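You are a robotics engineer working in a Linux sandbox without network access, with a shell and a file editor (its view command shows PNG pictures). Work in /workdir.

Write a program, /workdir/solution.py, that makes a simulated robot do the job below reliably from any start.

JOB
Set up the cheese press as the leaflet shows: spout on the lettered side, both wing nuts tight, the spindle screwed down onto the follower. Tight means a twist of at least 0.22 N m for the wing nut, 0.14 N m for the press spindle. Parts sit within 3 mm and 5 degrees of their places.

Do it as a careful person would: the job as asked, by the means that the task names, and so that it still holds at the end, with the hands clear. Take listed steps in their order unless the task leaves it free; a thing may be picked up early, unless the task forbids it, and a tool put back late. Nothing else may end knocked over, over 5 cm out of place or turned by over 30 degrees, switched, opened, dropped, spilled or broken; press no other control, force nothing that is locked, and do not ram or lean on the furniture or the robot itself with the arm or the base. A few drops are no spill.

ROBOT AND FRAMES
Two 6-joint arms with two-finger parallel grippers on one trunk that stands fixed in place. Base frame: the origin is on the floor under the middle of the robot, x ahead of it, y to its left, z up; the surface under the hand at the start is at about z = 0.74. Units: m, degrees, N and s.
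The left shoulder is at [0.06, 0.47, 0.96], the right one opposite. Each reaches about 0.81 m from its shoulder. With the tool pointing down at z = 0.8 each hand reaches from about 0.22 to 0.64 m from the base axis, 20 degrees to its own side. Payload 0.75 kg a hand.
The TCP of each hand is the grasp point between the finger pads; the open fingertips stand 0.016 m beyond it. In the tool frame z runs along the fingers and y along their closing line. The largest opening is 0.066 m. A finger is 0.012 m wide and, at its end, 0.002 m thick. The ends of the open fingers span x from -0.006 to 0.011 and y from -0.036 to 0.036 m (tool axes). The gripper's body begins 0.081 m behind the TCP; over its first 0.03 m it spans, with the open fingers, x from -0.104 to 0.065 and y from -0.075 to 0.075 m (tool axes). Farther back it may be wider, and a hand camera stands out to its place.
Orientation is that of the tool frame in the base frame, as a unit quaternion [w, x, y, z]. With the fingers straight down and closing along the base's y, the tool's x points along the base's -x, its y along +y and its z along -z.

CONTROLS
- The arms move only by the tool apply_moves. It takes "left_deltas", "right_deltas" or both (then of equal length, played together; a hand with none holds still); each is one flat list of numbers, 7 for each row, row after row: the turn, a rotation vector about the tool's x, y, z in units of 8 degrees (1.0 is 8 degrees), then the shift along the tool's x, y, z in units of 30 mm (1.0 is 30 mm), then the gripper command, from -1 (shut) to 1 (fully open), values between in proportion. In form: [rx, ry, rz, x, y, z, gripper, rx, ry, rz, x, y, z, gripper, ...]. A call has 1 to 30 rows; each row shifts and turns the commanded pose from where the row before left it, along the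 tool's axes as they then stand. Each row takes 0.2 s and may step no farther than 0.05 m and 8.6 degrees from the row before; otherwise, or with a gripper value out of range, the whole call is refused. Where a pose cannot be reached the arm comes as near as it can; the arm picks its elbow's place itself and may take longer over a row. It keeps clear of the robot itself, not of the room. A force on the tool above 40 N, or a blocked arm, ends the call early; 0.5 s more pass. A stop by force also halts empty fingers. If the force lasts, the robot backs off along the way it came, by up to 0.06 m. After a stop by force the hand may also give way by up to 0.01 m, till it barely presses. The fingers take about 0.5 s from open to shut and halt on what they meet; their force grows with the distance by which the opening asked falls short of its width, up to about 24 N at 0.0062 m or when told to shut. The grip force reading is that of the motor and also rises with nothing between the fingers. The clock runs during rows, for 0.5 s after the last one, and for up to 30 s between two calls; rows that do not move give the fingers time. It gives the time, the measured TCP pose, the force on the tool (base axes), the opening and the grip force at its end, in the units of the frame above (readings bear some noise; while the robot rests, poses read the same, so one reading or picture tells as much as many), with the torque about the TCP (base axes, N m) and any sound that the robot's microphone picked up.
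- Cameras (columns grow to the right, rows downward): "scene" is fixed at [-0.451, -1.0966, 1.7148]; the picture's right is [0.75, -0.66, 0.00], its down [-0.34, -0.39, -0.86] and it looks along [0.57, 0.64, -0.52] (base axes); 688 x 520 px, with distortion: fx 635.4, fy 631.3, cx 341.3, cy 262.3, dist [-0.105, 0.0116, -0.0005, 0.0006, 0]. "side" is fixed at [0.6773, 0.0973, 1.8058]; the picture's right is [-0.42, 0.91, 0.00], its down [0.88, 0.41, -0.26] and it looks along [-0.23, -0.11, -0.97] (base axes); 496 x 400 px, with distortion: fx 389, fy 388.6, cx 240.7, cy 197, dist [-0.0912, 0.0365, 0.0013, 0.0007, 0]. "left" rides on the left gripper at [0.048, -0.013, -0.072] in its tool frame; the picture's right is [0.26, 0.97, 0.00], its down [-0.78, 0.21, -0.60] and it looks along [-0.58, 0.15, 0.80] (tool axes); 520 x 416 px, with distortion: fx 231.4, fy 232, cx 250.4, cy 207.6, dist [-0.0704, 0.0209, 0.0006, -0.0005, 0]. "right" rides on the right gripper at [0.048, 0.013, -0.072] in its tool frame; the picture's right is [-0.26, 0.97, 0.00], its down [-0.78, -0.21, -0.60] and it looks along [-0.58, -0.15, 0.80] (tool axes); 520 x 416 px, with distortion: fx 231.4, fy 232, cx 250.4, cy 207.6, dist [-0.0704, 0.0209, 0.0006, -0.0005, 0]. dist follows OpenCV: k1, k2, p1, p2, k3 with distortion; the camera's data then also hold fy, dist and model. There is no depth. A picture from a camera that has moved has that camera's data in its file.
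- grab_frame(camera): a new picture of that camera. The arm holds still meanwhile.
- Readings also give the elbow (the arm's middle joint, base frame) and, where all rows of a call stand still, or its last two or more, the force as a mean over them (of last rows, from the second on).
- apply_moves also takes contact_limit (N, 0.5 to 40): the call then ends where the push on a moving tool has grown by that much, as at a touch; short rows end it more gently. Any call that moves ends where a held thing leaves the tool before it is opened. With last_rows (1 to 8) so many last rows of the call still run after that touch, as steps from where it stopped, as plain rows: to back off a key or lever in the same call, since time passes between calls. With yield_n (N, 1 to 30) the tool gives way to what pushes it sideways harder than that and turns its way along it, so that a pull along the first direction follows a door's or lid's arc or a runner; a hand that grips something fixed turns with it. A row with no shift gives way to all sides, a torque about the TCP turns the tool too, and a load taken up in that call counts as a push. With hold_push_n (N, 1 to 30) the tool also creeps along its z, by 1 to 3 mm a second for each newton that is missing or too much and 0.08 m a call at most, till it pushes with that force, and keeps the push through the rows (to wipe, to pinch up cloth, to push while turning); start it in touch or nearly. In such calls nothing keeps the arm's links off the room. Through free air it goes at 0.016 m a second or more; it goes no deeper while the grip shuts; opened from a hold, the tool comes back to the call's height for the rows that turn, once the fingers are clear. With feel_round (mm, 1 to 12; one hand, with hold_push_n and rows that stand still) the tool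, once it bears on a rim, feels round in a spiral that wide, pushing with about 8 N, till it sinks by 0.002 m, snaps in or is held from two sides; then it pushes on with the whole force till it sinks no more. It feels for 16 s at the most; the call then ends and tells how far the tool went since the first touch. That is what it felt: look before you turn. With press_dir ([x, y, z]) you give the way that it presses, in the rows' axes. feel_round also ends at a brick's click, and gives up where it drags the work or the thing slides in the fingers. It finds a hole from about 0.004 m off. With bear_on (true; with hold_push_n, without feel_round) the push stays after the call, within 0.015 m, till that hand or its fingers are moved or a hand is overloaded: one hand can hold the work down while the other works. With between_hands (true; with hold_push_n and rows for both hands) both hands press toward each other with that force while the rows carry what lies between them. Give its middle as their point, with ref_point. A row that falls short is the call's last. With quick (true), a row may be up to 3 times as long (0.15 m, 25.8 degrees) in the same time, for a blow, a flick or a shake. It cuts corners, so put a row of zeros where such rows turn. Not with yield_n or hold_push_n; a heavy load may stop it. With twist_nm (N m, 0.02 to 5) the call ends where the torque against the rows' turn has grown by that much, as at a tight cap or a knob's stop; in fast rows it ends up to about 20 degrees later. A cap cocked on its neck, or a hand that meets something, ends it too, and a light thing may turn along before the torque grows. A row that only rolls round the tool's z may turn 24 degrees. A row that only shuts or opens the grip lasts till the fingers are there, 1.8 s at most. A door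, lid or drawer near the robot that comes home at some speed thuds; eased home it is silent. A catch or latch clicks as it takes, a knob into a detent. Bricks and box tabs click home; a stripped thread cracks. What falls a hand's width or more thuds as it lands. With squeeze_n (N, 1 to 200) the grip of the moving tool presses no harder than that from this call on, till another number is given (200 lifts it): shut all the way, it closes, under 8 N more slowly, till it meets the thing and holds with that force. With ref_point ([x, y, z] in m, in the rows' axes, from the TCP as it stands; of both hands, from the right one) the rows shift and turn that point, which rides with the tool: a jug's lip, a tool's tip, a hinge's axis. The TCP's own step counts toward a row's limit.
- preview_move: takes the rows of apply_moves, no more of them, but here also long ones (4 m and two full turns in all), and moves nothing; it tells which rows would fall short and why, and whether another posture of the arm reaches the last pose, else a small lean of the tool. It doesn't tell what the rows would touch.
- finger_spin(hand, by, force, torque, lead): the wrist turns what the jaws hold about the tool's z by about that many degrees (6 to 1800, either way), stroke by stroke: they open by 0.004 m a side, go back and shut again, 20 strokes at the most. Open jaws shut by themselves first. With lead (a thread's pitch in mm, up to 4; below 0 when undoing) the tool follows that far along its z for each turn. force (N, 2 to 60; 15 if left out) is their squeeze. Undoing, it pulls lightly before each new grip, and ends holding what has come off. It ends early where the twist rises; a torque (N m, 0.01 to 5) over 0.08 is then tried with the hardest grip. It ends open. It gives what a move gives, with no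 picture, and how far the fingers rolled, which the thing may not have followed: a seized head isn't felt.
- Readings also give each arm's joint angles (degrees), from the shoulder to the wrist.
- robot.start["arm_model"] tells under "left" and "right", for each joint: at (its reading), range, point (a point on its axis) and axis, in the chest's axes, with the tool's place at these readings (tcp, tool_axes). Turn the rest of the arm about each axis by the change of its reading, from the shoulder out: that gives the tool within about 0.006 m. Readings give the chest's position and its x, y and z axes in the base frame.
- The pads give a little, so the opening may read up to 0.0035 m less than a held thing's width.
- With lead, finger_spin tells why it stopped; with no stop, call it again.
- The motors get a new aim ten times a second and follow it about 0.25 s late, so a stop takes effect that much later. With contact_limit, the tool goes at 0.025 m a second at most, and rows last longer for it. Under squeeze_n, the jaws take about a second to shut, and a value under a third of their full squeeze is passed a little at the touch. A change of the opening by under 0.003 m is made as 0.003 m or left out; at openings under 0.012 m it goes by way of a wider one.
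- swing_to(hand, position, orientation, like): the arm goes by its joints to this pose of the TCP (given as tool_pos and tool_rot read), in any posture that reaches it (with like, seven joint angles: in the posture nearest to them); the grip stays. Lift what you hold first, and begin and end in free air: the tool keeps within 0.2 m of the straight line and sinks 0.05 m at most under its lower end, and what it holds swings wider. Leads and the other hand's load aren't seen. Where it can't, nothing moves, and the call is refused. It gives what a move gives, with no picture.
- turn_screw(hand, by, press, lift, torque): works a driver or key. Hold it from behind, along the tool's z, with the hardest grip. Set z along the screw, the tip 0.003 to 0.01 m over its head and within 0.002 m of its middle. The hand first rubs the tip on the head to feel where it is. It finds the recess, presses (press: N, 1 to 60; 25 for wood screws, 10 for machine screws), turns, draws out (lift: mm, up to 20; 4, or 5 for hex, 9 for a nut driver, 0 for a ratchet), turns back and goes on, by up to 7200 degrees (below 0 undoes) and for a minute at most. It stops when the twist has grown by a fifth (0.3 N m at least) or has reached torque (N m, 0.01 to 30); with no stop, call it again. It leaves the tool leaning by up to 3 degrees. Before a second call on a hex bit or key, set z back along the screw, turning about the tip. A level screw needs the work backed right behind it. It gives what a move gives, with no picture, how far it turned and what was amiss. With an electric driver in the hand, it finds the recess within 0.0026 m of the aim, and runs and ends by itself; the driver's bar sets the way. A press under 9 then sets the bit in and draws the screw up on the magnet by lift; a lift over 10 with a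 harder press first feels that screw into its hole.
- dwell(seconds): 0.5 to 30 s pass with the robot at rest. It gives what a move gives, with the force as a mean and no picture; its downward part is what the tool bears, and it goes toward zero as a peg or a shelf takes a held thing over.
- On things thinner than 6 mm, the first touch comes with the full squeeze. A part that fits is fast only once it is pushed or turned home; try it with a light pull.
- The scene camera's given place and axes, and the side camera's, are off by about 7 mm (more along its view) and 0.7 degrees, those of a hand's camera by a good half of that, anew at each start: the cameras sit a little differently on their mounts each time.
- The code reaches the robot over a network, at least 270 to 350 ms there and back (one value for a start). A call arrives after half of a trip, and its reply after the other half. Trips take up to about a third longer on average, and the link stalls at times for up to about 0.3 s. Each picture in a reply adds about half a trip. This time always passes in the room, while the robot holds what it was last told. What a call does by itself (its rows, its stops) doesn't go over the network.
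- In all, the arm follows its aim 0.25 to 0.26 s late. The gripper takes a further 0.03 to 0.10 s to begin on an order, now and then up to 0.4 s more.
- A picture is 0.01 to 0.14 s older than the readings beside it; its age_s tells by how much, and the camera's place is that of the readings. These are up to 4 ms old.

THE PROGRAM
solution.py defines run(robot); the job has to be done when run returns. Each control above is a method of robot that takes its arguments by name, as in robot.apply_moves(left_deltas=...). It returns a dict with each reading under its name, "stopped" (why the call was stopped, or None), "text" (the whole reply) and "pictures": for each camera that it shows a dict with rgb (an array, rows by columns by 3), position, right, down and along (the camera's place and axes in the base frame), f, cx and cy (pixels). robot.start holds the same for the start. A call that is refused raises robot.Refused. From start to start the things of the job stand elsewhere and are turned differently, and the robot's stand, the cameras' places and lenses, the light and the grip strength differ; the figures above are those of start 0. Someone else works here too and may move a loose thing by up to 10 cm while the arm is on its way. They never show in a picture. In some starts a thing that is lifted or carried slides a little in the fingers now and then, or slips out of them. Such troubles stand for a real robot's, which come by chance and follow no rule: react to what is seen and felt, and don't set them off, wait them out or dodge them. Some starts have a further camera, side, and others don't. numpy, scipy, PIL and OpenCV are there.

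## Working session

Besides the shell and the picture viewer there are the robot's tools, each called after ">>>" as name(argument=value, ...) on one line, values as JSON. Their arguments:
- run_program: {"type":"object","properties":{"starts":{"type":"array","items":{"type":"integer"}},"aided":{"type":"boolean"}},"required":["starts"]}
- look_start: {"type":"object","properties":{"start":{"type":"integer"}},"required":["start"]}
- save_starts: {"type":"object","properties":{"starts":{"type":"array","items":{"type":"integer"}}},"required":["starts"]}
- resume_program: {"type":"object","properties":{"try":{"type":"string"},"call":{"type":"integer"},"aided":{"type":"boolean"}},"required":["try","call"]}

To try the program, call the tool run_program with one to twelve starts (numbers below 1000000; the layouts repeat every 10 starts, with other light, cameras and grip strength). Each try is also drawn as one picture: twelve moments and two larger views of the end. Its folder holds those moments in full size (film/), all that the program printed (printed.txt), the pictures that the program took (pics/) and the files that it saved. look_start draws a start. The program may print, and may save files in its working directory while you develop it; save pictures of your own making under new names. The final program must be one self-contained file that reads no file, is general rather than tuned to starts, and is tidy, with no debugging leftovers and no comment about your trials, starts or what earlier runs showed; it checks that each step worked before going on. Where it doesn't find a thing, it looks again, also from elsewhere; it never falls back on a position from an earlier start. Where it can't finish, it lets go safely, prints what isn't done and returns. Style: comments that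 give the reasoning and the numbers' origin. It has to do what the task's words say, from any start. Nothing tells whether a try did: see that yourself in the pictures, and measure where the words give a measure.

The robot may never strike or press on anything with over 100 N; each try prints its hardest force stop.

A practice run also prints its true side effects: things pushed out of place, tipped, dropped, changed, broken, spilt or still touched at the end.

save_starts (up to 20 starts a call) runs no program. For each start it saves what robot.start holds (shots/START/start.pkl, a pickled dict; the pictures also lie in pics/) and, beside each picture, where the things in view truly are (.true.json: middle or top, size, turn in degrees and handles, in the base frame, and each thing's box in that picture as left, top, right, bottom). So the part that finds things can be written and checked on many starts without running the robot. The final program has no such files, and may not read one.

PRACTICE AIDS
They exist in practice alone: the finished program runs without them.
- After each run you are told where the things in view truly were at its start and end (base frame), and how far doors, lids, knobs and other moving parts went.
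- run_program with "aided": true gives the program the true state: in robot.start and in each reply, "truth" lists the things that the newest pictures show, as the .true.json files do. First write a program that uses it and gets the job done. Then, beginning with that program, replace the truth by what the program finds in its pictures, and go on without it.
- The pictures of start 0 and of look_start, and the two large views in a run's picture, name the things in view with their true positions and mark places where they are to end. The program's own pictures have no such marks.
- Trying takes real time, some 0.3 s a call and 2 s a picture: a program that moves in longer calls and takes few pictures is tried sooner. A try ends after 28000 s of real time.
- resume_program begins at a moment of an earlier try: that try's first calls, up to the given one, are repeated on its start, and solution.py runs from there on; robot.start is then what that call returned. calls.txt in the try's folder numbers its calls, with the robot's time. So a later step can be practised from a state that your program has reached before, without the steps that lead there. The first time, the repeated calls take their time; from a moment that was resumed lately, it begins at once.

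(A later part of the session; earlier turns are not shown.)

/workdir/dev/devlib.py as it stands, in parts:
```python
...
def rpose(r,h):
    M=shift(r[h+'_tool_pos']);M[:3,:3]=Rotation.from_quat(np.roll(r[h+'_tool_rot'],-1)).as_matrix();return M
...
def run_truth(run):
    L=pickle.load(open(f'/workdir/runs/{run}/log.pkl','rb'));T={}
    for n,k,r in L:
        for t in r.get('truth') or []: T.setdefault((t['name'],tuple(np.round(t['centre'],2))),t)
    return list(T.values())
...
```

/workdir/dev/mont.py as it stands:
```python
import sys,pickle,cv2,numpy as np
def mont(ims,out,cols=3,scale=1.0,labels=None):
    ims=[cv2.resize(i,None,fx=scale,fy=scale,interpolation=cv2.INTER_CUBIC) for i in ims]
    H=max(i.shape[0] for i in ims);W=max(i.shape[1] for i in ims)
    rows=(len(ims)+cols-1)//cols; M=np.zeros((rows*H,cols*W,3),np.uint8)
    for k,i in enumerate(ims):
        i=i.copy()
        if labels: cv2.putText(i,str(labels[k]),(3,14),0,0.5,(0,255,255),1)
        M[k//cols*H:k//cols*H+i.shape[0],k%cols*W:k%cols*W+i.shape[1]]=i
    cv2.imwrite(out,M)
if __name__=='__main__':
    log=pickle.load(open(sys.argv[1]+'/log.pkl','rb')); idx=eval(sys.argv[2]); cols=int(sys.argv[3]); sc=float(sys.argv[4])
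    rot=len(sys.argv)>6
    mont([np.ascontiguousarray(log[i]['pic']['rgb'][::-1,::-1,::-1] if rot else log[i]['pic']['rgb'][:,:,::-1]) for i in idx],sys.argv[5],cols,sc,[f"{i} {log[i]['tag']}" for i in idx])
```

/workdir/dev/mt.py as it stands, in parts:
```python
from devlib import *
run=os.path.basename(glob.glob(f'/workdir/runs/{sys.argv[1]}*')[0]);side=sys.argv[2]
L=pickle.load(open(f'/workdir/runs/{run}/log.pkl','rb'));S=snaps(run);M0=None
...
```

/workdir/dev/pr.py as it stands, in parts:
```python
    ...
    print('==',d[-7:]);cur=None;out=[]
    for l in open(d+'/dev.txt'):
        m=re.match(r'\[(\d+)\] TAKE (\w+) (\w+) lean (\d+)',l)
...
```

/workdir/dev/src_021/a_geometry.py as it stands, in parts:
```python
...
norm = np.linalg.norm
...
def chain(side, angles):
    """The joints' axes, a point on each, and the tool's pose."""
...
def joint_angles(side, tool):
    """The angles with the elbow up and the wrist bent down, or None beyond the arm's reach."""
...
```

```bash
cd /workdir/dev; cat > st.py <<'E'
from devlib import *
import re
for d in sorted(glob.glob(f'/workdir/runs/{sys.argv[1]}*')):
    L=pickle.load(open(d+'/log.pkl','rb'));out=[];prev=-9
    for l in open(d+'/dev.txt'):
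        m=re.match(r'\[(\d+)\] stroke',l)
        if not m: continue
        i=int(m[1])-1;r=L[i][2];P=rpose(r,'right');t=re.search(r'TRUE \[(.*?), (.*?)\] z(\d+)',l)
        if i>prev+1:
            P0=rpose(L[i-1][2],'right');q=joint_angles('right',P0);A=chain('right',np.r_[q[:5],-110])[2][:3,:2];t0=np.array([float(t[1]),float(t[2]),0]) if t else None
            out.append(f'\n{d[-2:]}@{i+1} q{q[:3].round(0)} radial->x {(A[:2].T@[np.cos(np.radians(q[0])),np.sin(np.radians(q[0]))]).round(1)}:')
        e=(P[:3,3]-P0[:3,3])@A*1000;n=(np.array([float(t[1]),float(t[2]),0])-t0)@A*1000 if t and t0 is not None else [0,0]
        out.append(f'{e[0]:.0f},{e[1]:.0f}'+(f'({n[0]:.0f},{n[1]:.0f})' if norm(n)>1.5 else '')+('' if abs(r['right_finger_gap']-.016)<.001 or r['right_finger_gap']>.038 else f'g{r["right_finger_gap"]*1000:.0f}'));prev=i
    print(' '.join(out).replace('-0,','0,').replace(',-0',',0'))
E
python3 st.py 022
```

```text
41@988 q[43. 36. 59.] radial->x [ 0.3 -0.9]: 1,1 1,1 1,0 1,0 1,1 1,1 2,2 1,2 1,1 2,2 2,1 3,2 3,1 
41@1071 q[64. 33. 64.] radial->x [ 0.3 -0.9]: -1,-1 -2,-1 -2,-2 -3,-2 -3,-2 -3,-2(-1,-2) -4,-2(-1,-2) -6,-3(-1,-3) -7,-3(-3,-3) -14,-7(-6,-6)g13 -23,-10(-8,-9)g3 
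41@1095 q[64. 34. 63.] radial->x [ 0.3 -0.9]: -4,-2 2,5(-1,-2)g3 
41@1109 q[64. 33. 64.] radial->x [ 0.3 -0.9]: 3,3g3 
41@1124 q[64. 33. 64.] radial->x [ 0.3 -0.9]: -2,4g3

42@799 q[44. 36. 59.] radial->x [ 0.3 -0.9]: 0,0 0,0 1,0 1,-1(1,-2) 2,0 1,0 1,-1(2,-1) 2,0(2,-1) 2,0(2,-1) 3,0(2,0) 4,1 3,1(2,0) 5,1(3,1) 
42@879 q[64. 39. 53.] radial->x [ 0.3 -0.9]: -1,0 -3,0 -3,0 -3,-1 -5,-1(-1,-2) -5,-1(-1,-2) -7,-2(-1,-3) -7,-2(-3,-4) -13,-4(-5,-6)g14 -18,-7(-8,-8)g13 -25,-9(-8,-13)g3 
42@903 q[64. 39. 53.] radial->x [ 0.3 -0.9]: -4,1g0



45@964 q[ 51.   3. 109.] radial->x [ 0.4 -0.9]: 1,0 2,1 1,1 1,1 1,1 1,1 1,1 
45@994 q[ 51.   4. 110.] radial->x [ 0.4 -0.9]: 0,0 0,-1 0,-1 1,-1 1,-1 1,-1 
45@1116 q[65. 34. 64.] radial->x [ 0.4 -0.9]: 0,-2 1,-1(-2,0) -1,-2(-2,0) -1,-2(-2,0) -2,-1(-2,0)g24 
45@1136 q[65. 34. 63.] radial->x [ 0.4 -0.9]: 1,-1 -1,-1 -1,0 -1,0 -1,0 -1,0g25 
45@1155 q[65. 34. 64.] radial->x [ 0.4 -0.9]: 0,0 -1,0 0,0 -1,0 -1,0 
45@1185 q[65. 34. 64.] radial->x [ 0.4 -0.9]: -1,1g24

46@823 q[67. 17. 90.] radial->x [ 0.3 -0.9]: 0,1 -1,0 -2,0 -2,0 -1,0 -1,0 -2,0 -2,0 -2,0 -2,0 -2,0 -2,0 -3,1 
46@944 q[48. 39. 53.] radial->x [ 0.3 -0.9]: 0,-1 -1,0 0,0 0,0 0,0 1,0 1,0 3,1(2,2) 3,2(2,2) 4,2(3,2) 
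46@977 q[47. 39. 53.] radial->x [ 0.3 -0.9]: 1,-1 2,-1 3,-1 -4,-3 
46@1046 q[56. 26. 74.] radial->x [ 0.3 -0.9]: 4,2 2,2 3,2 3,3 3,3 3,3 3,3 3,3(0,2) 4,4(0,2) 3,4(0,2) 3,4(0,2) 4,4(1,3) 3,3(1,3)

47@732 q[67. 39. 53.] radial->x [ 0.3 -0.9]: 0,0 -3,-1 -2,0 -2,-1 -2,-1 -1,-1 -2,-1 -2,-1 -2,-1 -2,0 -3,-1 -3,-1 -2,0 
47@820 q[46. 37. 57.] radial->x [ 0.3 -0.9]: 1,1 -1,1 0,1 -1,1 0,1 -1,1 0,0 -1,1 1,2 0,1 1,1 0,1 0,1 
47@894 q[56. 36. 56.] radial->x [ 0.3 -0.9]: 0,0 -3,0 -1,0 -2,0 -1,0 -2,0 -1,0 -1,0 -1,0 -1,0 -1,0 -1,0 -1,0
```

```bash
cd /workdir; wc -l src/*; cat src/a_geometry.py src/b_shapes.py
```

```text
   130 src/a_geometry.py
   264 src/b_shapes.py
   265 src/c_view.py
   243 src/d_hand.py
   163 src/e_find.py
   100 src/f_scene.py
   265 src/f_sight.py
    90 src/g_skills.py
   104 src/h_drag.py
    64 src/i_parts.py
   156 src/j_job.py
   236 src/k_press.py
    84 src/l_run.py
  2164 total
"""Sets up the cheese press with two soft arms and their hand cameras."""
import contextlib
import functools
import itertools
from collections import namedtuple

import cv2
import numpy as np
from scipy.spatial import ConvexHull, cKDTree
from scipy.spatial.transform import Rotation

# ---------------------------------------------------------------- geometry
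# Poses are 4x4 matrices. A twist is a small shift (m) and turn (rad) in one 6-vector.

X, Y, Z = np.eye(3)
TABLE = 0.74
inv = np.linalg.inv
norm = np.linalg.norm


class Trouble(Exception):
    """A step did not work; the text says what was seen."""


def shift(*offset):
    pose = np.eye(4)
    pose[:3, 3] = np.ravel(offset)
    return pose


def turn(axis, degrees):
    pose = np.eye(4)
    pose[:3, :3] = cv2.Rodrigues(np.radians(degrees) * np.asarray(axis, float))[0]
    return pose


def raised(pose, height):
    return shift(0, 0, height) @ pose


def place(pose, points):
    return points @ pose[:3, :3].T + pose[:3, 3]


def nudged(pose, twist):
    """The pose shifted, and turned about its own origin, in the axes that it is given in."""
    result = turn(twist[3:], np.degrees(1)) @ pose
    result[:3, 3] = pose[:3, 3] + twist[:3]
    return result


def twist_between(start, end):
    return np.r_[end[:3, 3] - start[:3, 3], Rotation.from_matrix(end[:3, :3] @ start[:3, :3].T).as_rotvec()]


def cross_matrix(v):
    return np.array([[0, -v[2], v[1]], [v[2], 0, -v[0]], [-v[1], v[0], 0]])


def spread(mm, degrees):
    """Standard deviations of a twist; each argument is one number or one for each axis."""
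    return np.r_[np.ones(3) * mm / 1000, np.ones(3) * np.radians(degrees)]


def heading(vector):
    return np.degrees(np.arctan2(vector[1], vector[0]))


def angle_between(a, b):
    return np.degrees(np.arctan2(norm(np.cross(a, b)), a @ b))


def wrapped(degrees, period=360):
    return (degrees + period / 2) % period - period / 2


def pointing(azimuth, lean, roll=0):
    """A tool that points down, leans by so much towards the azimuth and is then rolled about its fingers."""
    return turn(Z, azimuth) @ turn(Y, 180 - lean) @ turn(Z, roll)


# -------------------------------------------------------------- kinematics
# Link lengths and joint ranges are those of robot.start["arm_model"]. The six angles are waist, shoulder,
# elbow, forearm roll, wrist pitch and wrist roll. The left arm reads its three roll joints with the other sign.

SHOULDER = {'left': np.array([0.06, 0.47, 0.96]), 'right': np.array([0.06, -0.47, 0.96])}
JOINT_SIGN = {'left': np.array([-1, 1, 1, -1, 1, -1]), 'right': np.ones(6)}
JOINT_AXES = (Z, Y, Y, Z, Y, Z)
LINKS = np.array([[0, 0, 0], [0.06, 0, 0.3], [0, 0, 0.3], [0, 0, 0], [0, 0, 0], [0, 0, 0.1997]])
# Some degrees inside the ranges. Elbow and wrist pitch also stay off their stretched, singular positions.
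JOINT_LOW = np.array([-120, -90, 30, -165, 12, -168])
JOINT_HIGH = np.array([120, 66, 165, 165, 120, 168])


def chain(side, angles):
    """The joints' axes, a point on each, and the tool's pose."""
    pose, axes, points = shift(SHOULDER[side]), [], []
    for axis, angle, link in zip(JOINT_AXES, angles, LINKS):
        axes.append(pose[:3, :3] @ axis)
        points.append(pose[:3, 3])
        pose = pose @ turn(axis, angle) @ shift(link)
    return np.array(axes), np.array(points), pose


def joint_angles(side, tool):
    """The angles with the elbow up and the wrist bent down, or None beyond the arm's reach."""
    upper, fore = norm(LINKS[1]), norm(LINKS[2])
    wrist = place(tool, -LINKS[5]) - SHOULDER[side]
    cosine = (wrist @ wrist - upper ** 2 - fore ** 2) / (2 * upper * fore)
    if abs(cosine) > 1:
        return None
    bend, crook = np.arccos(cosine), np.arctan2(LINKS[1, 0], LINKS[1, 2])
    lean = np.arctan2(norm(wrist[:2]), wrist[2]) - np.arctan2(fore * np.sin(bend), upper + fore * cosine)
    rest = (turn(Z, heading(wrist)) @ turn(Y, np.degrees(lean + bend))).T @ tool
    return np.r_[heading(wrist), np.degrees([lean - crook, bend + crook]), heading(rest[:2, 2]),
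                 angle_between(rest[:3, 2], Z), heading([-rest[2, 0], rest[2, 1]])]


def gravity_torques(side, angles):
    """Rough N m on each joint from upper arm, forearm and gripper; they only scale the sag."""
    axes, points, tool = chain(side, angles)
    masses = ((0.8, 0.3 * points[1] + 0.7 * points[2], 1), (0.75, 0.4 * points[2] + 0.6 * points[3], 2),
              (0.9, place(tool, np.array([-0.01, 0, -0.115])), 5))
    torques = np.zeros(6)
    for mass, centre, last in masses:
        lever = centre - points[:last + 1]
        torques[:last + 1] += 9.81 * mass * (lever[:, 0] * axes[:last + 1, 1] - lever[:, 1] * axes[:last + 1, 0])
    return torques


# ------------------------------------------------------------------ shapes

class Shape:
    """A rigid thing made of convex blocks and upright rings, with points along the edges that pictures show."""
    # A fit is trusted if this part of the points lies on edges of the picture; in a wrong place it is 0.1 to 0.4.
    trust = 0.58

    def __init__(self, step):
        self.step = step
        self.edge_points = self.edge_ways = self.skin = np.zeros((0, 3))
        self.blocks, self.rings, self.rounding = [], [], None

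    def _edges(self, points, ways, seen):
        self.skin = np.vstack([self.skin, points])
        if seen:
            self.edge_points = np.vstack([self.edge_points, points])
            self.edge_ways = np.vstack([self.edge_ways, ways])

    def line(self, start, end, seen=True):
        way = np.subtract(end, start)
        count = max(2, round(norm(way) / self.step))
        self._edges(start + np.outer((np.arange(count) + 0.5) / count, way), np.tile(way / norm(way), (count, 1)), seen)
        return self

    def circle(self, z, radius, x=0, y=0, seen=True):
        angles = np.linspace(0, 2 * np.pi, max(12, int(2 * np.pi * radius / self.step)), endpoint=False)
        out = np.c_[np.cos(angles), np.sin(angles), 0 * angles]
        self._edges([x, y, z] + radius * out, np.cross(Z, out), seen)
        return self

    def block(self, *layers, seen=True):
        """The convex body through these polygons, which have equally many corners."""
        layers = np.array(layers, float)
        for start, end in itertools.chain(zip(layers.reshape(-1, 3), np.roll(layers, 1, 1).reshape(-1, 3)),
                                          zip(layers[:-1].reshape(-1, 3), layers[1:].reshape(-1, 3))):
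            self.line(start, end, seen)
        self.skin = np.vstack([self.skin, *layers])
        self.blocks.append(np.unique(ConvexHull(layers.reshape(-1, 3)).equations.round(7), axis=0))
        return self

    def box(self, xs, ys, zs, seen=True):
        corners = (xs[0], ys[0]), (xs[1], ys[0]), (xs[1], ys[1]), (xs[0], ys[1])
        return self.block(*[[(x, y, z) for x, y in corners] for z in zs], seen=seen)

    def ring(self, zs, radius, bore=0, x=0, y=0, rims=(True, True), seen=True):
        for z, rim in zip(zs, rims):
            for r in filter(None, (radius, bore)):
                self.circle(z, r, x, y, seen and rim)
        for out in (X, Y, -X, -Y):
            self.line([x, y, zs[0]] + radius * out, [x, y, zs[1]] + radius * out, seen=False)
        self.rings.append((x, y, *zs, radius, bore, seen))
        return self

    def without(self, test):
        keep = ~test(*self.edge_points.T)
        self.edge_points, self.edge_ways = self.edge_points[keep], self.edge_ways[keep]
        return self

    def outline(self, eye):
        """Edge points and their directions, with the rings' outlines as they are seen from the eye."""
        points, ways = [self.edge_points], [self.edge_ways]
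        for x, y, low, high, radius, _, seen in self.rings:
            if seen:
                count = max(2, round((high - low) / self.step))
                towards = np.arctan2(eye[1] - y, eye[0] - x)
                half = np.arccos(min(1, radius / (np.hypot(eye[0] - x, eye[1] - y) + 1e-9)))
                for angle in (towards - half, towards + half):
                    foot = [x + radius * np.cos(angle), y + radius * np.sin(angle), low]
                    points.append(foot + np.outer((np.arange(count) + 0.5) / count, (high - low) * Z))
                    ways.append(np.tile(Z, (count, 1)))
        return np.vstack(points), np.vstack(ways)

    def rounded(self, points, ways, eye):
        """Moves the points on the first block's edges to where these show if they are rounded off."""
        if not self.rounding:
            return points
        planes = self.blocks[0]
        out = (abs(points @ planes[:, :3].T + planes[:, 3]) < 1e-6) @ planes[:, :3]
        grazing = np.cross(ways, eye - points)
        grazing *= np.sign((grazing * out).sum(1, keepdims=True)) / norm(grazing, axis=1, keepdims=True)
        shows = np.where((grazing * out).sum(1, keepdims=True) > 1, grazing, out / np.sqrt(2))
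        return points + self.rounding * (shows - out) * (norm(out, axis=1, keepdims=True) > 1.2)

    def hides(self, points, eye, grow=-0.0002):
        """Which points have the shape, grown by so much, between themselves and the eye."""
        way = eye - points + 1e-9
        hidden = np.zeros(len(points), bool)
        for planes in self.blocks:
            rate = way @ planes[:, :3].T
            cut = (grow - planes[:, 3] - points @ planes[:, :3].T) / rate
            hidden |= np.where(rate > 0, cut, 1).min(1, initial=1) > np.where(rate < 0, cut, 0).max(1, initial=0)
        flat = (way[:, :2] ** 2).sum(1)
        for x, y, low, high, radius, bore, _ in self.rings:
            ends = (np.array([[low - grow], [high + grow]]) - points[:, 2]) / way[:, 2]
            out = points[:, :2] - [x, y]
            nearest = -(out * way[:, :2]).sum(1) / flat
            miss = (out ** 2).sum(1) / flat - nearest ** 2
            outer, inner = (np.sqrt(np.maximum(r ** 2 / flat - miss, 0)) for r in (radius + grow, max(bore - grow, 0)))
            enter = np.maximum(np.maximum(ends.min(0), 0), nearest - outer)
            leave = np.minimum(np.minimum(ends.max(0), 1), nearest + outer)
            hidden |= (leave > enter) & ((not bore) | (enter < nearest - inner) | (leave > nearest + inner))
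        return hidden

    def distance(self, points):
        """How far the nearest of the points is outside (below 0: inside); a little too low at corners."""
        least = [(points @ planes[:, :3].T + planes[:, 3]).max(1).min() for planes in self.blocks]
        for x, y, low, high, radius, bore, _ in self.rings:
            out = np.hypot(points[:, 0] - x, points[:, 1] - y)
            across = np.maximum(out - radius, bore - out) if bore else out - radius
            least.append(np.maximum(across, np.maximum(low - points[:, 2], points[:, 2] - high)).min())
        return min(least)

    def done(self):
        self.middle = (self.skin.min(0) + self.skin.max(0)) / 2
        self.radius = norm(self.skin - self.middle, axis=1).max()
        return self


def clearance(shape, pose, other, other_pose, enough=0.03):
    apart = norm(place(pose, shape.middle) - place(other_pose, other.middle)) - shape.radius - other.radius
    if apart > enough:
        return apart
    relative = inv(other_pose) @ pose
    return min(other.distance(place(relative, shape.skin)), shape.distance(place(inv(relative), other.skin)))


# The parts' sizes, measured in close pictures. Each has its origin in the middle of its underside, z up.
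ROD_X, ROD_TOP, ROD_RADIUS = 0.095, 0.2055, 0.004
BASE_HALF, BASE_TOP = (0.12, 0.08), 0.035
TUBE_LENGTH, BAR_HEIGHT, WASHER_HEIGHT, SPINDLE_LENGTH = 0.124, 0.02, 0.004, 0.074
BOARD_TOP, SPOUT_LENGTH = 0.01, 0.1046
BOARD_HALF, STANDS, STAND_TOP = (0.11, 0.09), ((-0.08, -0.057), (-0.01, -0.057)), 0.02
PLATES = {'base': (BASE_HALF, BASE_TOP), 'board': (BOARD_HALF, BOARD_TOP)}
SIGNS = (-1, 1)


def both(half):
    return -half, half


def base_shape():
    """It stands on hidden feet. The lettering, and so the spout, is on the side of -y. Rods and pegs taper."""
    shape = Shape(0.006).box(both(BASE_HALF[0]), both(BASE_HALF[1]), (0.005, BASE_TOP))
    shape.rounding = 0.0025
    for sign in SIGNS:
        shape.ring((BASE_TOP, 0.2015), ROD_RADIUS, x=sign * ROD_X, rims=(True, False))
        shape.ring((0.2015, ROD_TOP), 0.003, x=sign * ROD_X, seen=False)
        for other in SIGNS:
            shape.ring((BASE_TOP, 0.043), 0.0038, x=sign * 0.0475, y=other * 0.0475, rims=(True, False))
            shape.ring((0.043, 0.047), 0.002, x=sign * 0.0475, y=other * 0.0475, seen=False)
    return shape


def tip_shape():
    """A rod's threaded end, with the origin at its top."""
    shape = Shape(0.002).ring((-0.025, -0.003), 0.0039, rims=(False, False))
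    return shape.ring((-0.003, 0), 0.0029, seen=False).circle(0, 0.0029)


def tray_shape():
    """A round dish with four nubs that centre the mold; its wall is open towards the spout, along -y."""
    shape = Shape(0.004).ring((0.002, 0.0198), 0.062, 0.0588, rims=(False, True)).circle(0.0018, 0.062)
    for sign in SIGNS:
        shape.box((sign * 0.0112, sign * 0.0137), (-SPOUT_LENGTH, -0.06), (0.0018, 0.02))
        for other in SIGNS:
            shape.ring((0.003, 0.0095), 0.0028, x=sign * 0.037, y=other * 0.037, rims=(False, False))
    shape.without(lambda x, y, z: (abs(x) < 0.016) & (y < 0) & (y > -0.0621))
    return shape.ring((0, 0.003), 0.061, seen=False).box(both(0.0137), (-SPOUT_LENGTH, -0.06), (0.0018, 0.003), seen=False)


def mold_shape():
    """It is filled with curd up to 58 mm."""
    shape = Shape(0.005).ring((0.058, 0.085), 0.048, 0.0448, rims=(False, True)).circle(0.0016, 0.048)
    return shape.ring((0, 0.0584), 0.048, rims=(False, False)).circle(0.0584, 0.0445)


def follower_shape():
    shape = Shape(0.004).ring((0, 0.008), 0.0435).ring((0.008, 0.0425), 0.0178, rims=(True, False))
    return shape.ring((0.0425, 0.045), 0.0155, seen=False).circle(0.045, 0.0155)


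def crossbar_shape():
    shape = Shape(0.005).box(both(0.115), both(0.017), (0, BAR_HEIGHT))
    for x, radius in ((-ROD_X, 0.0045), (ROD_X, 0.0045), (0, 0.0068), (0, 0.011)):
        shape.circle(BAR_HEIGHT, radius, x)
    return shape


def nut_shape():
    """The wings lie along x."""
    shape = Shape(0.0025).ring((0, 0.014), 0.0085, 0.00415)
    wing = (0.0084, 0.0031), (0.0206, 0.0094), (0.0225, 0.021), (0.0144, 0.0222), (0.0084, 0.0146)
    for sign in SIGNS:
        shape.block(*[[(sign * x, y, z) for x, z in wing] for y in both(0.0015)])
    return shape


def spindle_shape():
    """A plain pilot, the thread, and an eight-sided knob with flats that face x and y. Its black edges hardly show."""
    shape = Shape(0.003).ring((0, 0.003), 0.003, rims=(True, False)).ring((0.003, 0.026), 0.0042, rims=(False, False))
    shape.ring((0.026, 0.0535), 0.0052, rims=(False, False))
    shape.trust = 0.48
    corners = np.array([place(turn(Z, 22.5 + 45 * k), X) for k in range(8)]) / np.cos(np.radians(22.5))
    knob = (0.0535, 0.0145), (0.0571, 0.0205), (0.071, 0.0205), (SPINDLE_LENGTH, 0.0173)
    return shape.block(*[corners * half + z * Z for z, half in knob])


def board_shape():
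    """The parts board with the spindle's holder, the two stands that the washers lie on and the tubes' pegs."""
    shape = Shape(0.007).box(both(BOARD_HALF[0]), both(BOARD_HALF[1]), (0, BOARD_TOP))
    shape.box((0.052, 0.088), (0.032, 0.068), (BOARD_TOP, 0.045)).circle(0.045, 0.007, 0.07, 0.05)
    for x, y in STANDS:
        shape.box((x - 0.005, x + 0.005), (y - 0.013, y + 0.013), (BOARD_TOP, STAND_TOP), seen=False)
        shape.ring((BOARD_TOP, 0.038), 0.0035, x=x, y=0.055, seen=False)
    return shape


def leaflet_shape():
    """An A3 sheet that leans back on its stand; the origin is the middle of its foot."""
    shape = Shape(0.012).block(*[[(x, 0, 0), (x, 0.134, 0.265), (x, 0.193, 0)] for x in both(0.21)])
    return shape.without(lambda x, y, z: y > 0.51 * z + 0.002)


SHAPES = {kind: shape.done() for kind, shape in {
    'base': base_shape(), 'tip': tip_shape(), 'tray': tray_shape(), 'mold': mold_shape(), 'follower': follower_shape(),
    'tube': Shape(0.004).ring((0, TUBE_LENGTH), 0.01, 0.0043), 'crossbar': crossbar_shape(),
    'washer': Shape(0.002).ring((0, WASHER_HEIGHT), 0.013, 0.00436), 'nut': nut_shape(),
    'spindle': spindle_shape(), 'board': board_shape(), 'leaflet': leaflet_shape()}.items()}

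# A finger in the tool frame as (z, x from, x to, thickness), from the hand pictures and the robot's description.
TIP, PAD_X = 0.0162, 0.003  # where the fingers end, and their middle there
FINGER = (TIP, -0.0013, 0.0087, 0.002), (-0.02, -0.0145, 0.0155, 0.0172), (-0.07, -0.032, 0.027, 0.04)
# The finger's edges that the hand camera sees against the room; y counts outwards from the pad.
FINGER_EDGES = (((0.0087, -0.0001, 0.0165), (-0.0013, -0.0004, 0.0158)),
                ((-0.0013, -0.0004, 0.0158), (-0.0233, 0.0057, -0.045)),
                ((0.0087, -0.0001, 0.0165), (0.0155, 0.0172, -0.02)))


@functools.lru_cache(100)
def fingers_shape(gap):
    shape = Shape(0.006)
    for sign in SIGNS:
        shape.block(*[[(x, sign * (gap / 2 + y), z) for x, y in ((back, 0), (front, 0), (front, thick), (back, thick))]
                      for z, back, front, thick in FINGER], seen=False)
    return shape.done()


def finger_edges(gap):
    shape = Shape(0.003)
    for sign, ends in itertools.product(SIGNS, FINGER_EDGES):
        shape.line(*[np.array([x, sign * (gap / 2 + y), z]) for x, y, z in ends])
    return shape.done()


# The gripper behind the fingers: rail, motor, the bracket on one side and the camera on the other.
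GRIPPER = (Shape(0.012).box(both(0.035), both(0.075), (-0.14, -0.07)).box(both(0.04), both(0.04), (-0.23, -0.14))
           .box((-0.11, -0.03), both(0.035), (-0.16, -0.1)).box((0.03, 0.07), both(0.035), (-0.11, -0.058)).done())

# What belongs to the robot's place: its platform, the arms' feet, and the wall behind the table.
PLATFORM_EDGE = 0.185
ROOM = (Shape(1).box((-0.4, PLATFORM_EDGE), both(0.6), (0.5, 0.81)).box((0.92, 1.2), both(1), (0.5, 2))
        .ring((0.8, 1.02), 0.09, 0, *SHOULDER['left'][:2]).ring((0.8, 1.02), 0.09, 0, *SHOULDER['right'][:2]).done())
```

```bash
cd /workdir; cat src/d_hand.py
```

```text
# ------------------------------------------------------------------- hands

# What the joint errors do not explain: it changes over about 25 degrees of joint travel.
HAND_SLACK = spread([0.7, 0.7, 0.9], [0.25, 0.25, 0.15])
MOUNT_SLACK = spread(3, 0.4)
FULL_GAP = 0.066
# A command never runs farther ahead of a joint than this (degrees); the motors are at their limit by then.
MOST_TRAIL = 2.5
# Degrees that each joint gives for each N m, from the readings while the hand pushes on something fixed.
GIVE = np.array([0.75, 0.2, 0.24, 0.74, 1.5, 5.5])


def camera_pose(picture):
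    pose = shift(picture['position'])
    pose[:3, :3] = Rotation.from_matrix(np.array([picture[axis] for axis in ('right', 'down', 'along')]).T).as_matrix()
    return pose


class Hand(Thing):
    """One arm with its gripper and camera. Poses are true ones; angles are as the motors read them."""

    def __init__(self, robot, belief, side):
        super().__init__(side, GRIPPER, belief.put(Linkage(side), Linkage.SPREAD))
        self.robot, self.belief, self.side = robot, belief, side
        belief.put(self, HAND_SLACK)
        self.parent.set(self.read_angles(robot.start))
        self.take(robot.start)
        self.mount = inv(self.read_pose(robot.start)) @ camera_pose(robot.start['pictures'][side])
        self.camera = belief.put(Thing(side + ' camera', None, self, self.mount), MOUNT_SLACK)
        self.command, self.opening = self.angles - self.friction(self.angles)[0], self.gap
        self.held = self.grasp = None

    @property
    def angles(self):
        return self.parent.angles

    def read_pose(self, reply):
        pose = shift(reply[self.side + '_tool_pos'])
        pose[:3, :3] = Rotation.from_quat(np.roll(reply[self.side + '_tool_rot'], -1)).as_matrix()
        return pose

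    def read_angles(self, reply):
        """From the tool's pose, which is read more finely than the joints are."""
        coarse = np.delete(reply[self.side + '_joint angles'], 2) * JOINT_SIGN[self.side]
        fine = joint_angles(self.side, self.read_pose(reply))
        return fine if fine is not None and abs(fine - coarse).max() < 3 else coarse

    def take(self, reply):
        self.moved_to(self.read_angles(reply))
        self.gap = reply[self.side + '_finger_gap']
        self.force, self.torque = (np.array(reply[self.side + key]) for key in ('_wrist_force', '_ft_torque'))

    def moved_to(self, angles):
        travel = abs(angles - self.angles).max()
        keep = np.exp(-travel / 25 - 0.04 * min(travel, 1))
        self.local = nudged(np.eye(4), keep * twist_between(np.eye(4), self.local))
        self.belief.fade(self, keep, np.sqrt(1 - keep ** 2) * HAND_SLACK)
        self.parent.set(angles)

    def picture(self, picture=None):
        """A new view. The joints creep, so the arm's pose is taken from the picture's own data."""
        picture = picture or self.robot.grab_frame(camera=self.side)['pictures'][self.side]
        angles = joint_angles(self.side, camera_pose(picture) @ inv(self.mount))
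        if angles is not None and abs(angles - self.angles).max() < 5:
            self.moved_to(angles)
        view = View(picture, self.camera)
        view.hand, view.angles = self, self.angles
        if self.gap > 0.055 and not self.held:
            self.sight_fingers(view)
        view.cover(fingers_shape(round(self.gap, 3)), self.pose)
        return view

    def sight_fingers(self, view):
        """The open fingers tell where on the gripper the camera sits."""
        covariance = self.belief.relative(self, self.camera)[1]
        if covariance[:3, :3].trace() > 0.0005 ** 2:
            fit = view.fit(finger_edges(self.gap), self.pose, covariance)
            if fit.quality > 0.6:
                self.belief.learn(self, self.camera, fit)

    def aim(self, pose):
        """The motor angles that bring the tool truly to the pose, or None."""
        angles = joint_angles(self.side, pose @ inv(self.local))
        if angles is None or (angles < JOINT_LOW).any() or (angles > JOINT_HIGH).any():
            return None
        return angles - self.parent.basis(angles) @ self.parent.errors

    def friction(self, angles):
        """A joint rests within a band round its command: the band's middle and half width, in degrees."""
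        torques = gravity_torques(self.side, angles)
        return (np.array([0, 0.45, 0.45, 0, 0, 0]) + np.array([0, 0.07, 0, 2, 0.5, 0]) * torques,
                np.array([0.12, 0.35, 0.42, 0.27, 0.27, 0.22]) + np.array([0, 0.055, 0, 0, 0, 0]) * abs(torques))

    def send(self, commands, openings=(), **options):
        """Commands these motor angles one after the other. Returns why the robot stopped early, or None."""
        rows, last = [], chain(self.side, self.command)[2]
        for command, opening in itertools.zip_longest(commands, openings, fillvalue=self.opening):
            pose = chain(self.side, command)[2]
            step = twist_between(np.eye(4), inv(last) @ pose).round(9)
            rows.append([*np.degrees(step[3:]) / 8, *step[:3] / 0.03, 2 * opening / FULL_GAP - 1])
            last = pose
        for first in range(0, len(rows), 30):
            deltas = np.clip(rows[first:first + 30], -9, [9] * 6 + [1]).ravel().tolist()
            try:
                reply = self.robot.apply_moves(**{self.side + '_deltas': deltas}, **options)
            except self.robot.Refused as refusal:
                raise Trouble(f'a move was refused: {refusal}') from refusal
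            self.take(reply)
            stopped = reply['stopped']
            self.command = self.angles - self.friction(self.angles)[0] if stopped else commands[first:first + 30][-1]
            if self.held and self.gap < self.grasp.width / 2:
                self.held.lost = True
                raise Trouble(f'the {self.held.name} slipped out of the fingers')
            if stopped:
                return stopped
        return None

    def follow(self, path, touching=False, **options):
        """Moves through these motor angles, leading each joint by the friction that it has to overcome.

        In free air the command ends in the middle of the friction band, where the joints do not creep."""
        middle, half = self.friction(self.angles)
        start = last = self.angles
        trail, commands = np.clip(start - self.command - middle, -MOST_TRAIL, MOST_TRAIL), []
        for angles in path:
            middle, half = self.friction(angles)
            way = np.sign(angles - last)
            due = np.clip(abs(angles - last) / 0.06 - 0.3, 0, 1) * (-way * trail < half)
            trail = trail + due * (-way * half - trail)
            commands.append(angles - middle - trail)
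            last = angles
        commands += [commands[-1]] * 2 + [last - middle] * (not touching)
        stopped = self.send(subdivided([self.command] + commands, self.side), **options)
        if not stopped and not touching:
            # Only changes of the command matter, so loads and model errors are dropped from the reckoning here.
            trail = np.where(abs(self.angles - start) > 2, 0, self.angles - self.command - middle)
            self.command = self.angles - middle - np.clip(trail, -half, half)
        return stopped

    def line(self, goal, step=0.012):
        """Motor angles along the straight way to the pose."""
        start = self.pose
        twist = twist_between(start, goal)
        count = int(max(norm(twist[:3]) / step, np.degrees(norm(twist[3:])) / 4)) + 1
        path = [self.aim(nudged(start, twist * k / count)) for k in range(1, count + 1)]
        if path[-1] is None:
            raise Trouble(f'the {self.side} hand does not reach {goal[:3, 3].round(3)}')
        return [angles for angles in path if angles is not None]

    def move(self, goal, step=0.012, **options):
        return self.follow(self.line(goal, step), **options)

    def settle(self, goal, within=0.001, point=np.zeros(3), tries=6):
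        """Corrects until that point of the tool is so near its goal; the joints stick and slip by about 1 mm."""
        for _ in range(tries):
            error = twist_between(self.pose @ shift(point), goal @ shift(point))
            if norm(error[:3]) < within and np.degrees(norm(error[3:])) < max(0.8, 500 * within):
                return True
            if self.move(goal):
                break
        return False

    def sinking(self):
        """The degrees by which the joints turn while the tool sinks by 2 mm."""
        return self.line(raised(self.pose, -0.002))[-1] - self.line(self.pose)[-1]

    def dab(self, goal, ways, rise):
        """Rises to so far over the pose and comes down to it, with the joints arriving in these ways (1 or -1).

        Where the tool lands then repeats to about 0.4 mm, so a miss can be allowed for."""
        heights = np.linspace(rise, 0, int(rise / 0.002) + 1)
        path = np.array([self.line(raised(goal, height), 1)[-1] for height in heights])
        # 0.3 degrees take every joint through its play; that is made up in the first third of the way down.
        path -= 0.3 * ways * np.clip(3 * heights / rise - 2, 0, 1)[:, None]
        lifted = self.line(raised(self.pose, max(0, goal[2, 3] + rise - self.pose[2, 3])), 0.004)
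        return self.follow([*lifted, path[0], *path], touching=True)

    def levers(self):
        """The torque on each joint for each N that pushes the tool up."""
        axes, pivots, tool = chain(self.side, self.angles)
        return np.cross(axes, tool[:3, 3] - pivots)[:, 2]

    def loaded(self, angles, force):
        """The command with which the arm sinks to these angles against that force, without wandering sideways."""
        middle, half = self.friction(angles)
        return angles - middle + np.clip(self.sinking() / 0.06, -1, 1) * half - GIVE * self.levers() * force

    def press(self, goal, most, slack=0.0):
        """Goes on straight down to the pose, pushing with up to about so many N; returns the height that is left.

        Within the slack of the goal, a stall is taken for the end."""
        stiffness = 1 / np.radians(GIVE @ self.levers() ** 2)
        lead = self.command - self.loaded(self.angles, 0)
        force, drift = 0, np.zeros(3)
        for _ in range(80):
            height = self.pose[2, 3] - goal[2, 3]
            # A step that is not followed adds 6 N at the most.
            step = min(min(most, 6) / stiffness, height + slack + 0.001)
            angles = self.line(shift(-drift) @ raised(goal, height - step))[-1]
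            stopped = self.send(np.linspace(self.command, self.loaded(angles, force) + lead, 4)[1:])
            error = (self.pose - goal)[:3, 3]
            missed = step - (height - error[2])
            force, drift = max(0, force + 0.7 * stiffness * missed), np.clip(drift + 0.5 * error, -0.006, 0.006) * [1, 1, 0]
            say('  press', (error * 1000).round(1), round(force, 1), self.force, self.gap)
            # The force reading holds up to 6 N of the joints' friction.
            if stopped or max(force, self.force[2] - 6) > most or error[2] < (slack if missed > 0.8 * step else 0.0005 - slack):
                break
        return error[2]

    def relax(self):
        """Takes back what the command has run ahead of the arm while it touched something."""
        self.send(subdivided([self.command, self.angles - self.friction(self.angles)[0]], self.side))

    def grip(self, opening, squeeze=200):
        self.opening = min(opening, FULL_GAP)
        return self.send([self.command], squeeze_n=squeeze)

    def rolled(self, start, end, step):
        """Commands that roll the wrist from one angle to another, in rows of so many degrees."""
        count = max(1, int(np.ceil(abs(end - start) / step - 1e-6)))
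        return [np.r_[self.command[:5], angle] for angle in np.linspace(start, end, count + 1)[1:]]

    def stroke(self, start, end, opening):
        """Lets go, rolls back to the start, grips again and rolls forward till the end or till the twist rises.

        A stop comes 0.25 s late, so the way forward is slow."""
        back = self.rolled(self.command[5], start, 24)
        # The wrist is two rows late; a row that only works the fingers lasts till they are there.
        self.opening = 0
        return self.send([self.command, *back, *back[-1:] * 2, *self.rolled(start, end, 12)],
                         [opening] * (len(back) + 2), twist_nm=0.1)


def subdivided(path, side):
    """The path after its first point, with points put in so that no row exceeds 35 mm or 7.5 degrees."""
    result = []
    for start, end in zip(path, path[1:]):
        twist = twist_between(chain(side, start)[2], chain(side, end)[2])
        count = int(max(norm(twist[:3]) / 0.035, np.degrees(norm(twist[3:])) / 7.5, abs(end - start).max() / 12)) + 1
        result += list(np.linspace(start, end, count + 1)[1:])
    return result
```

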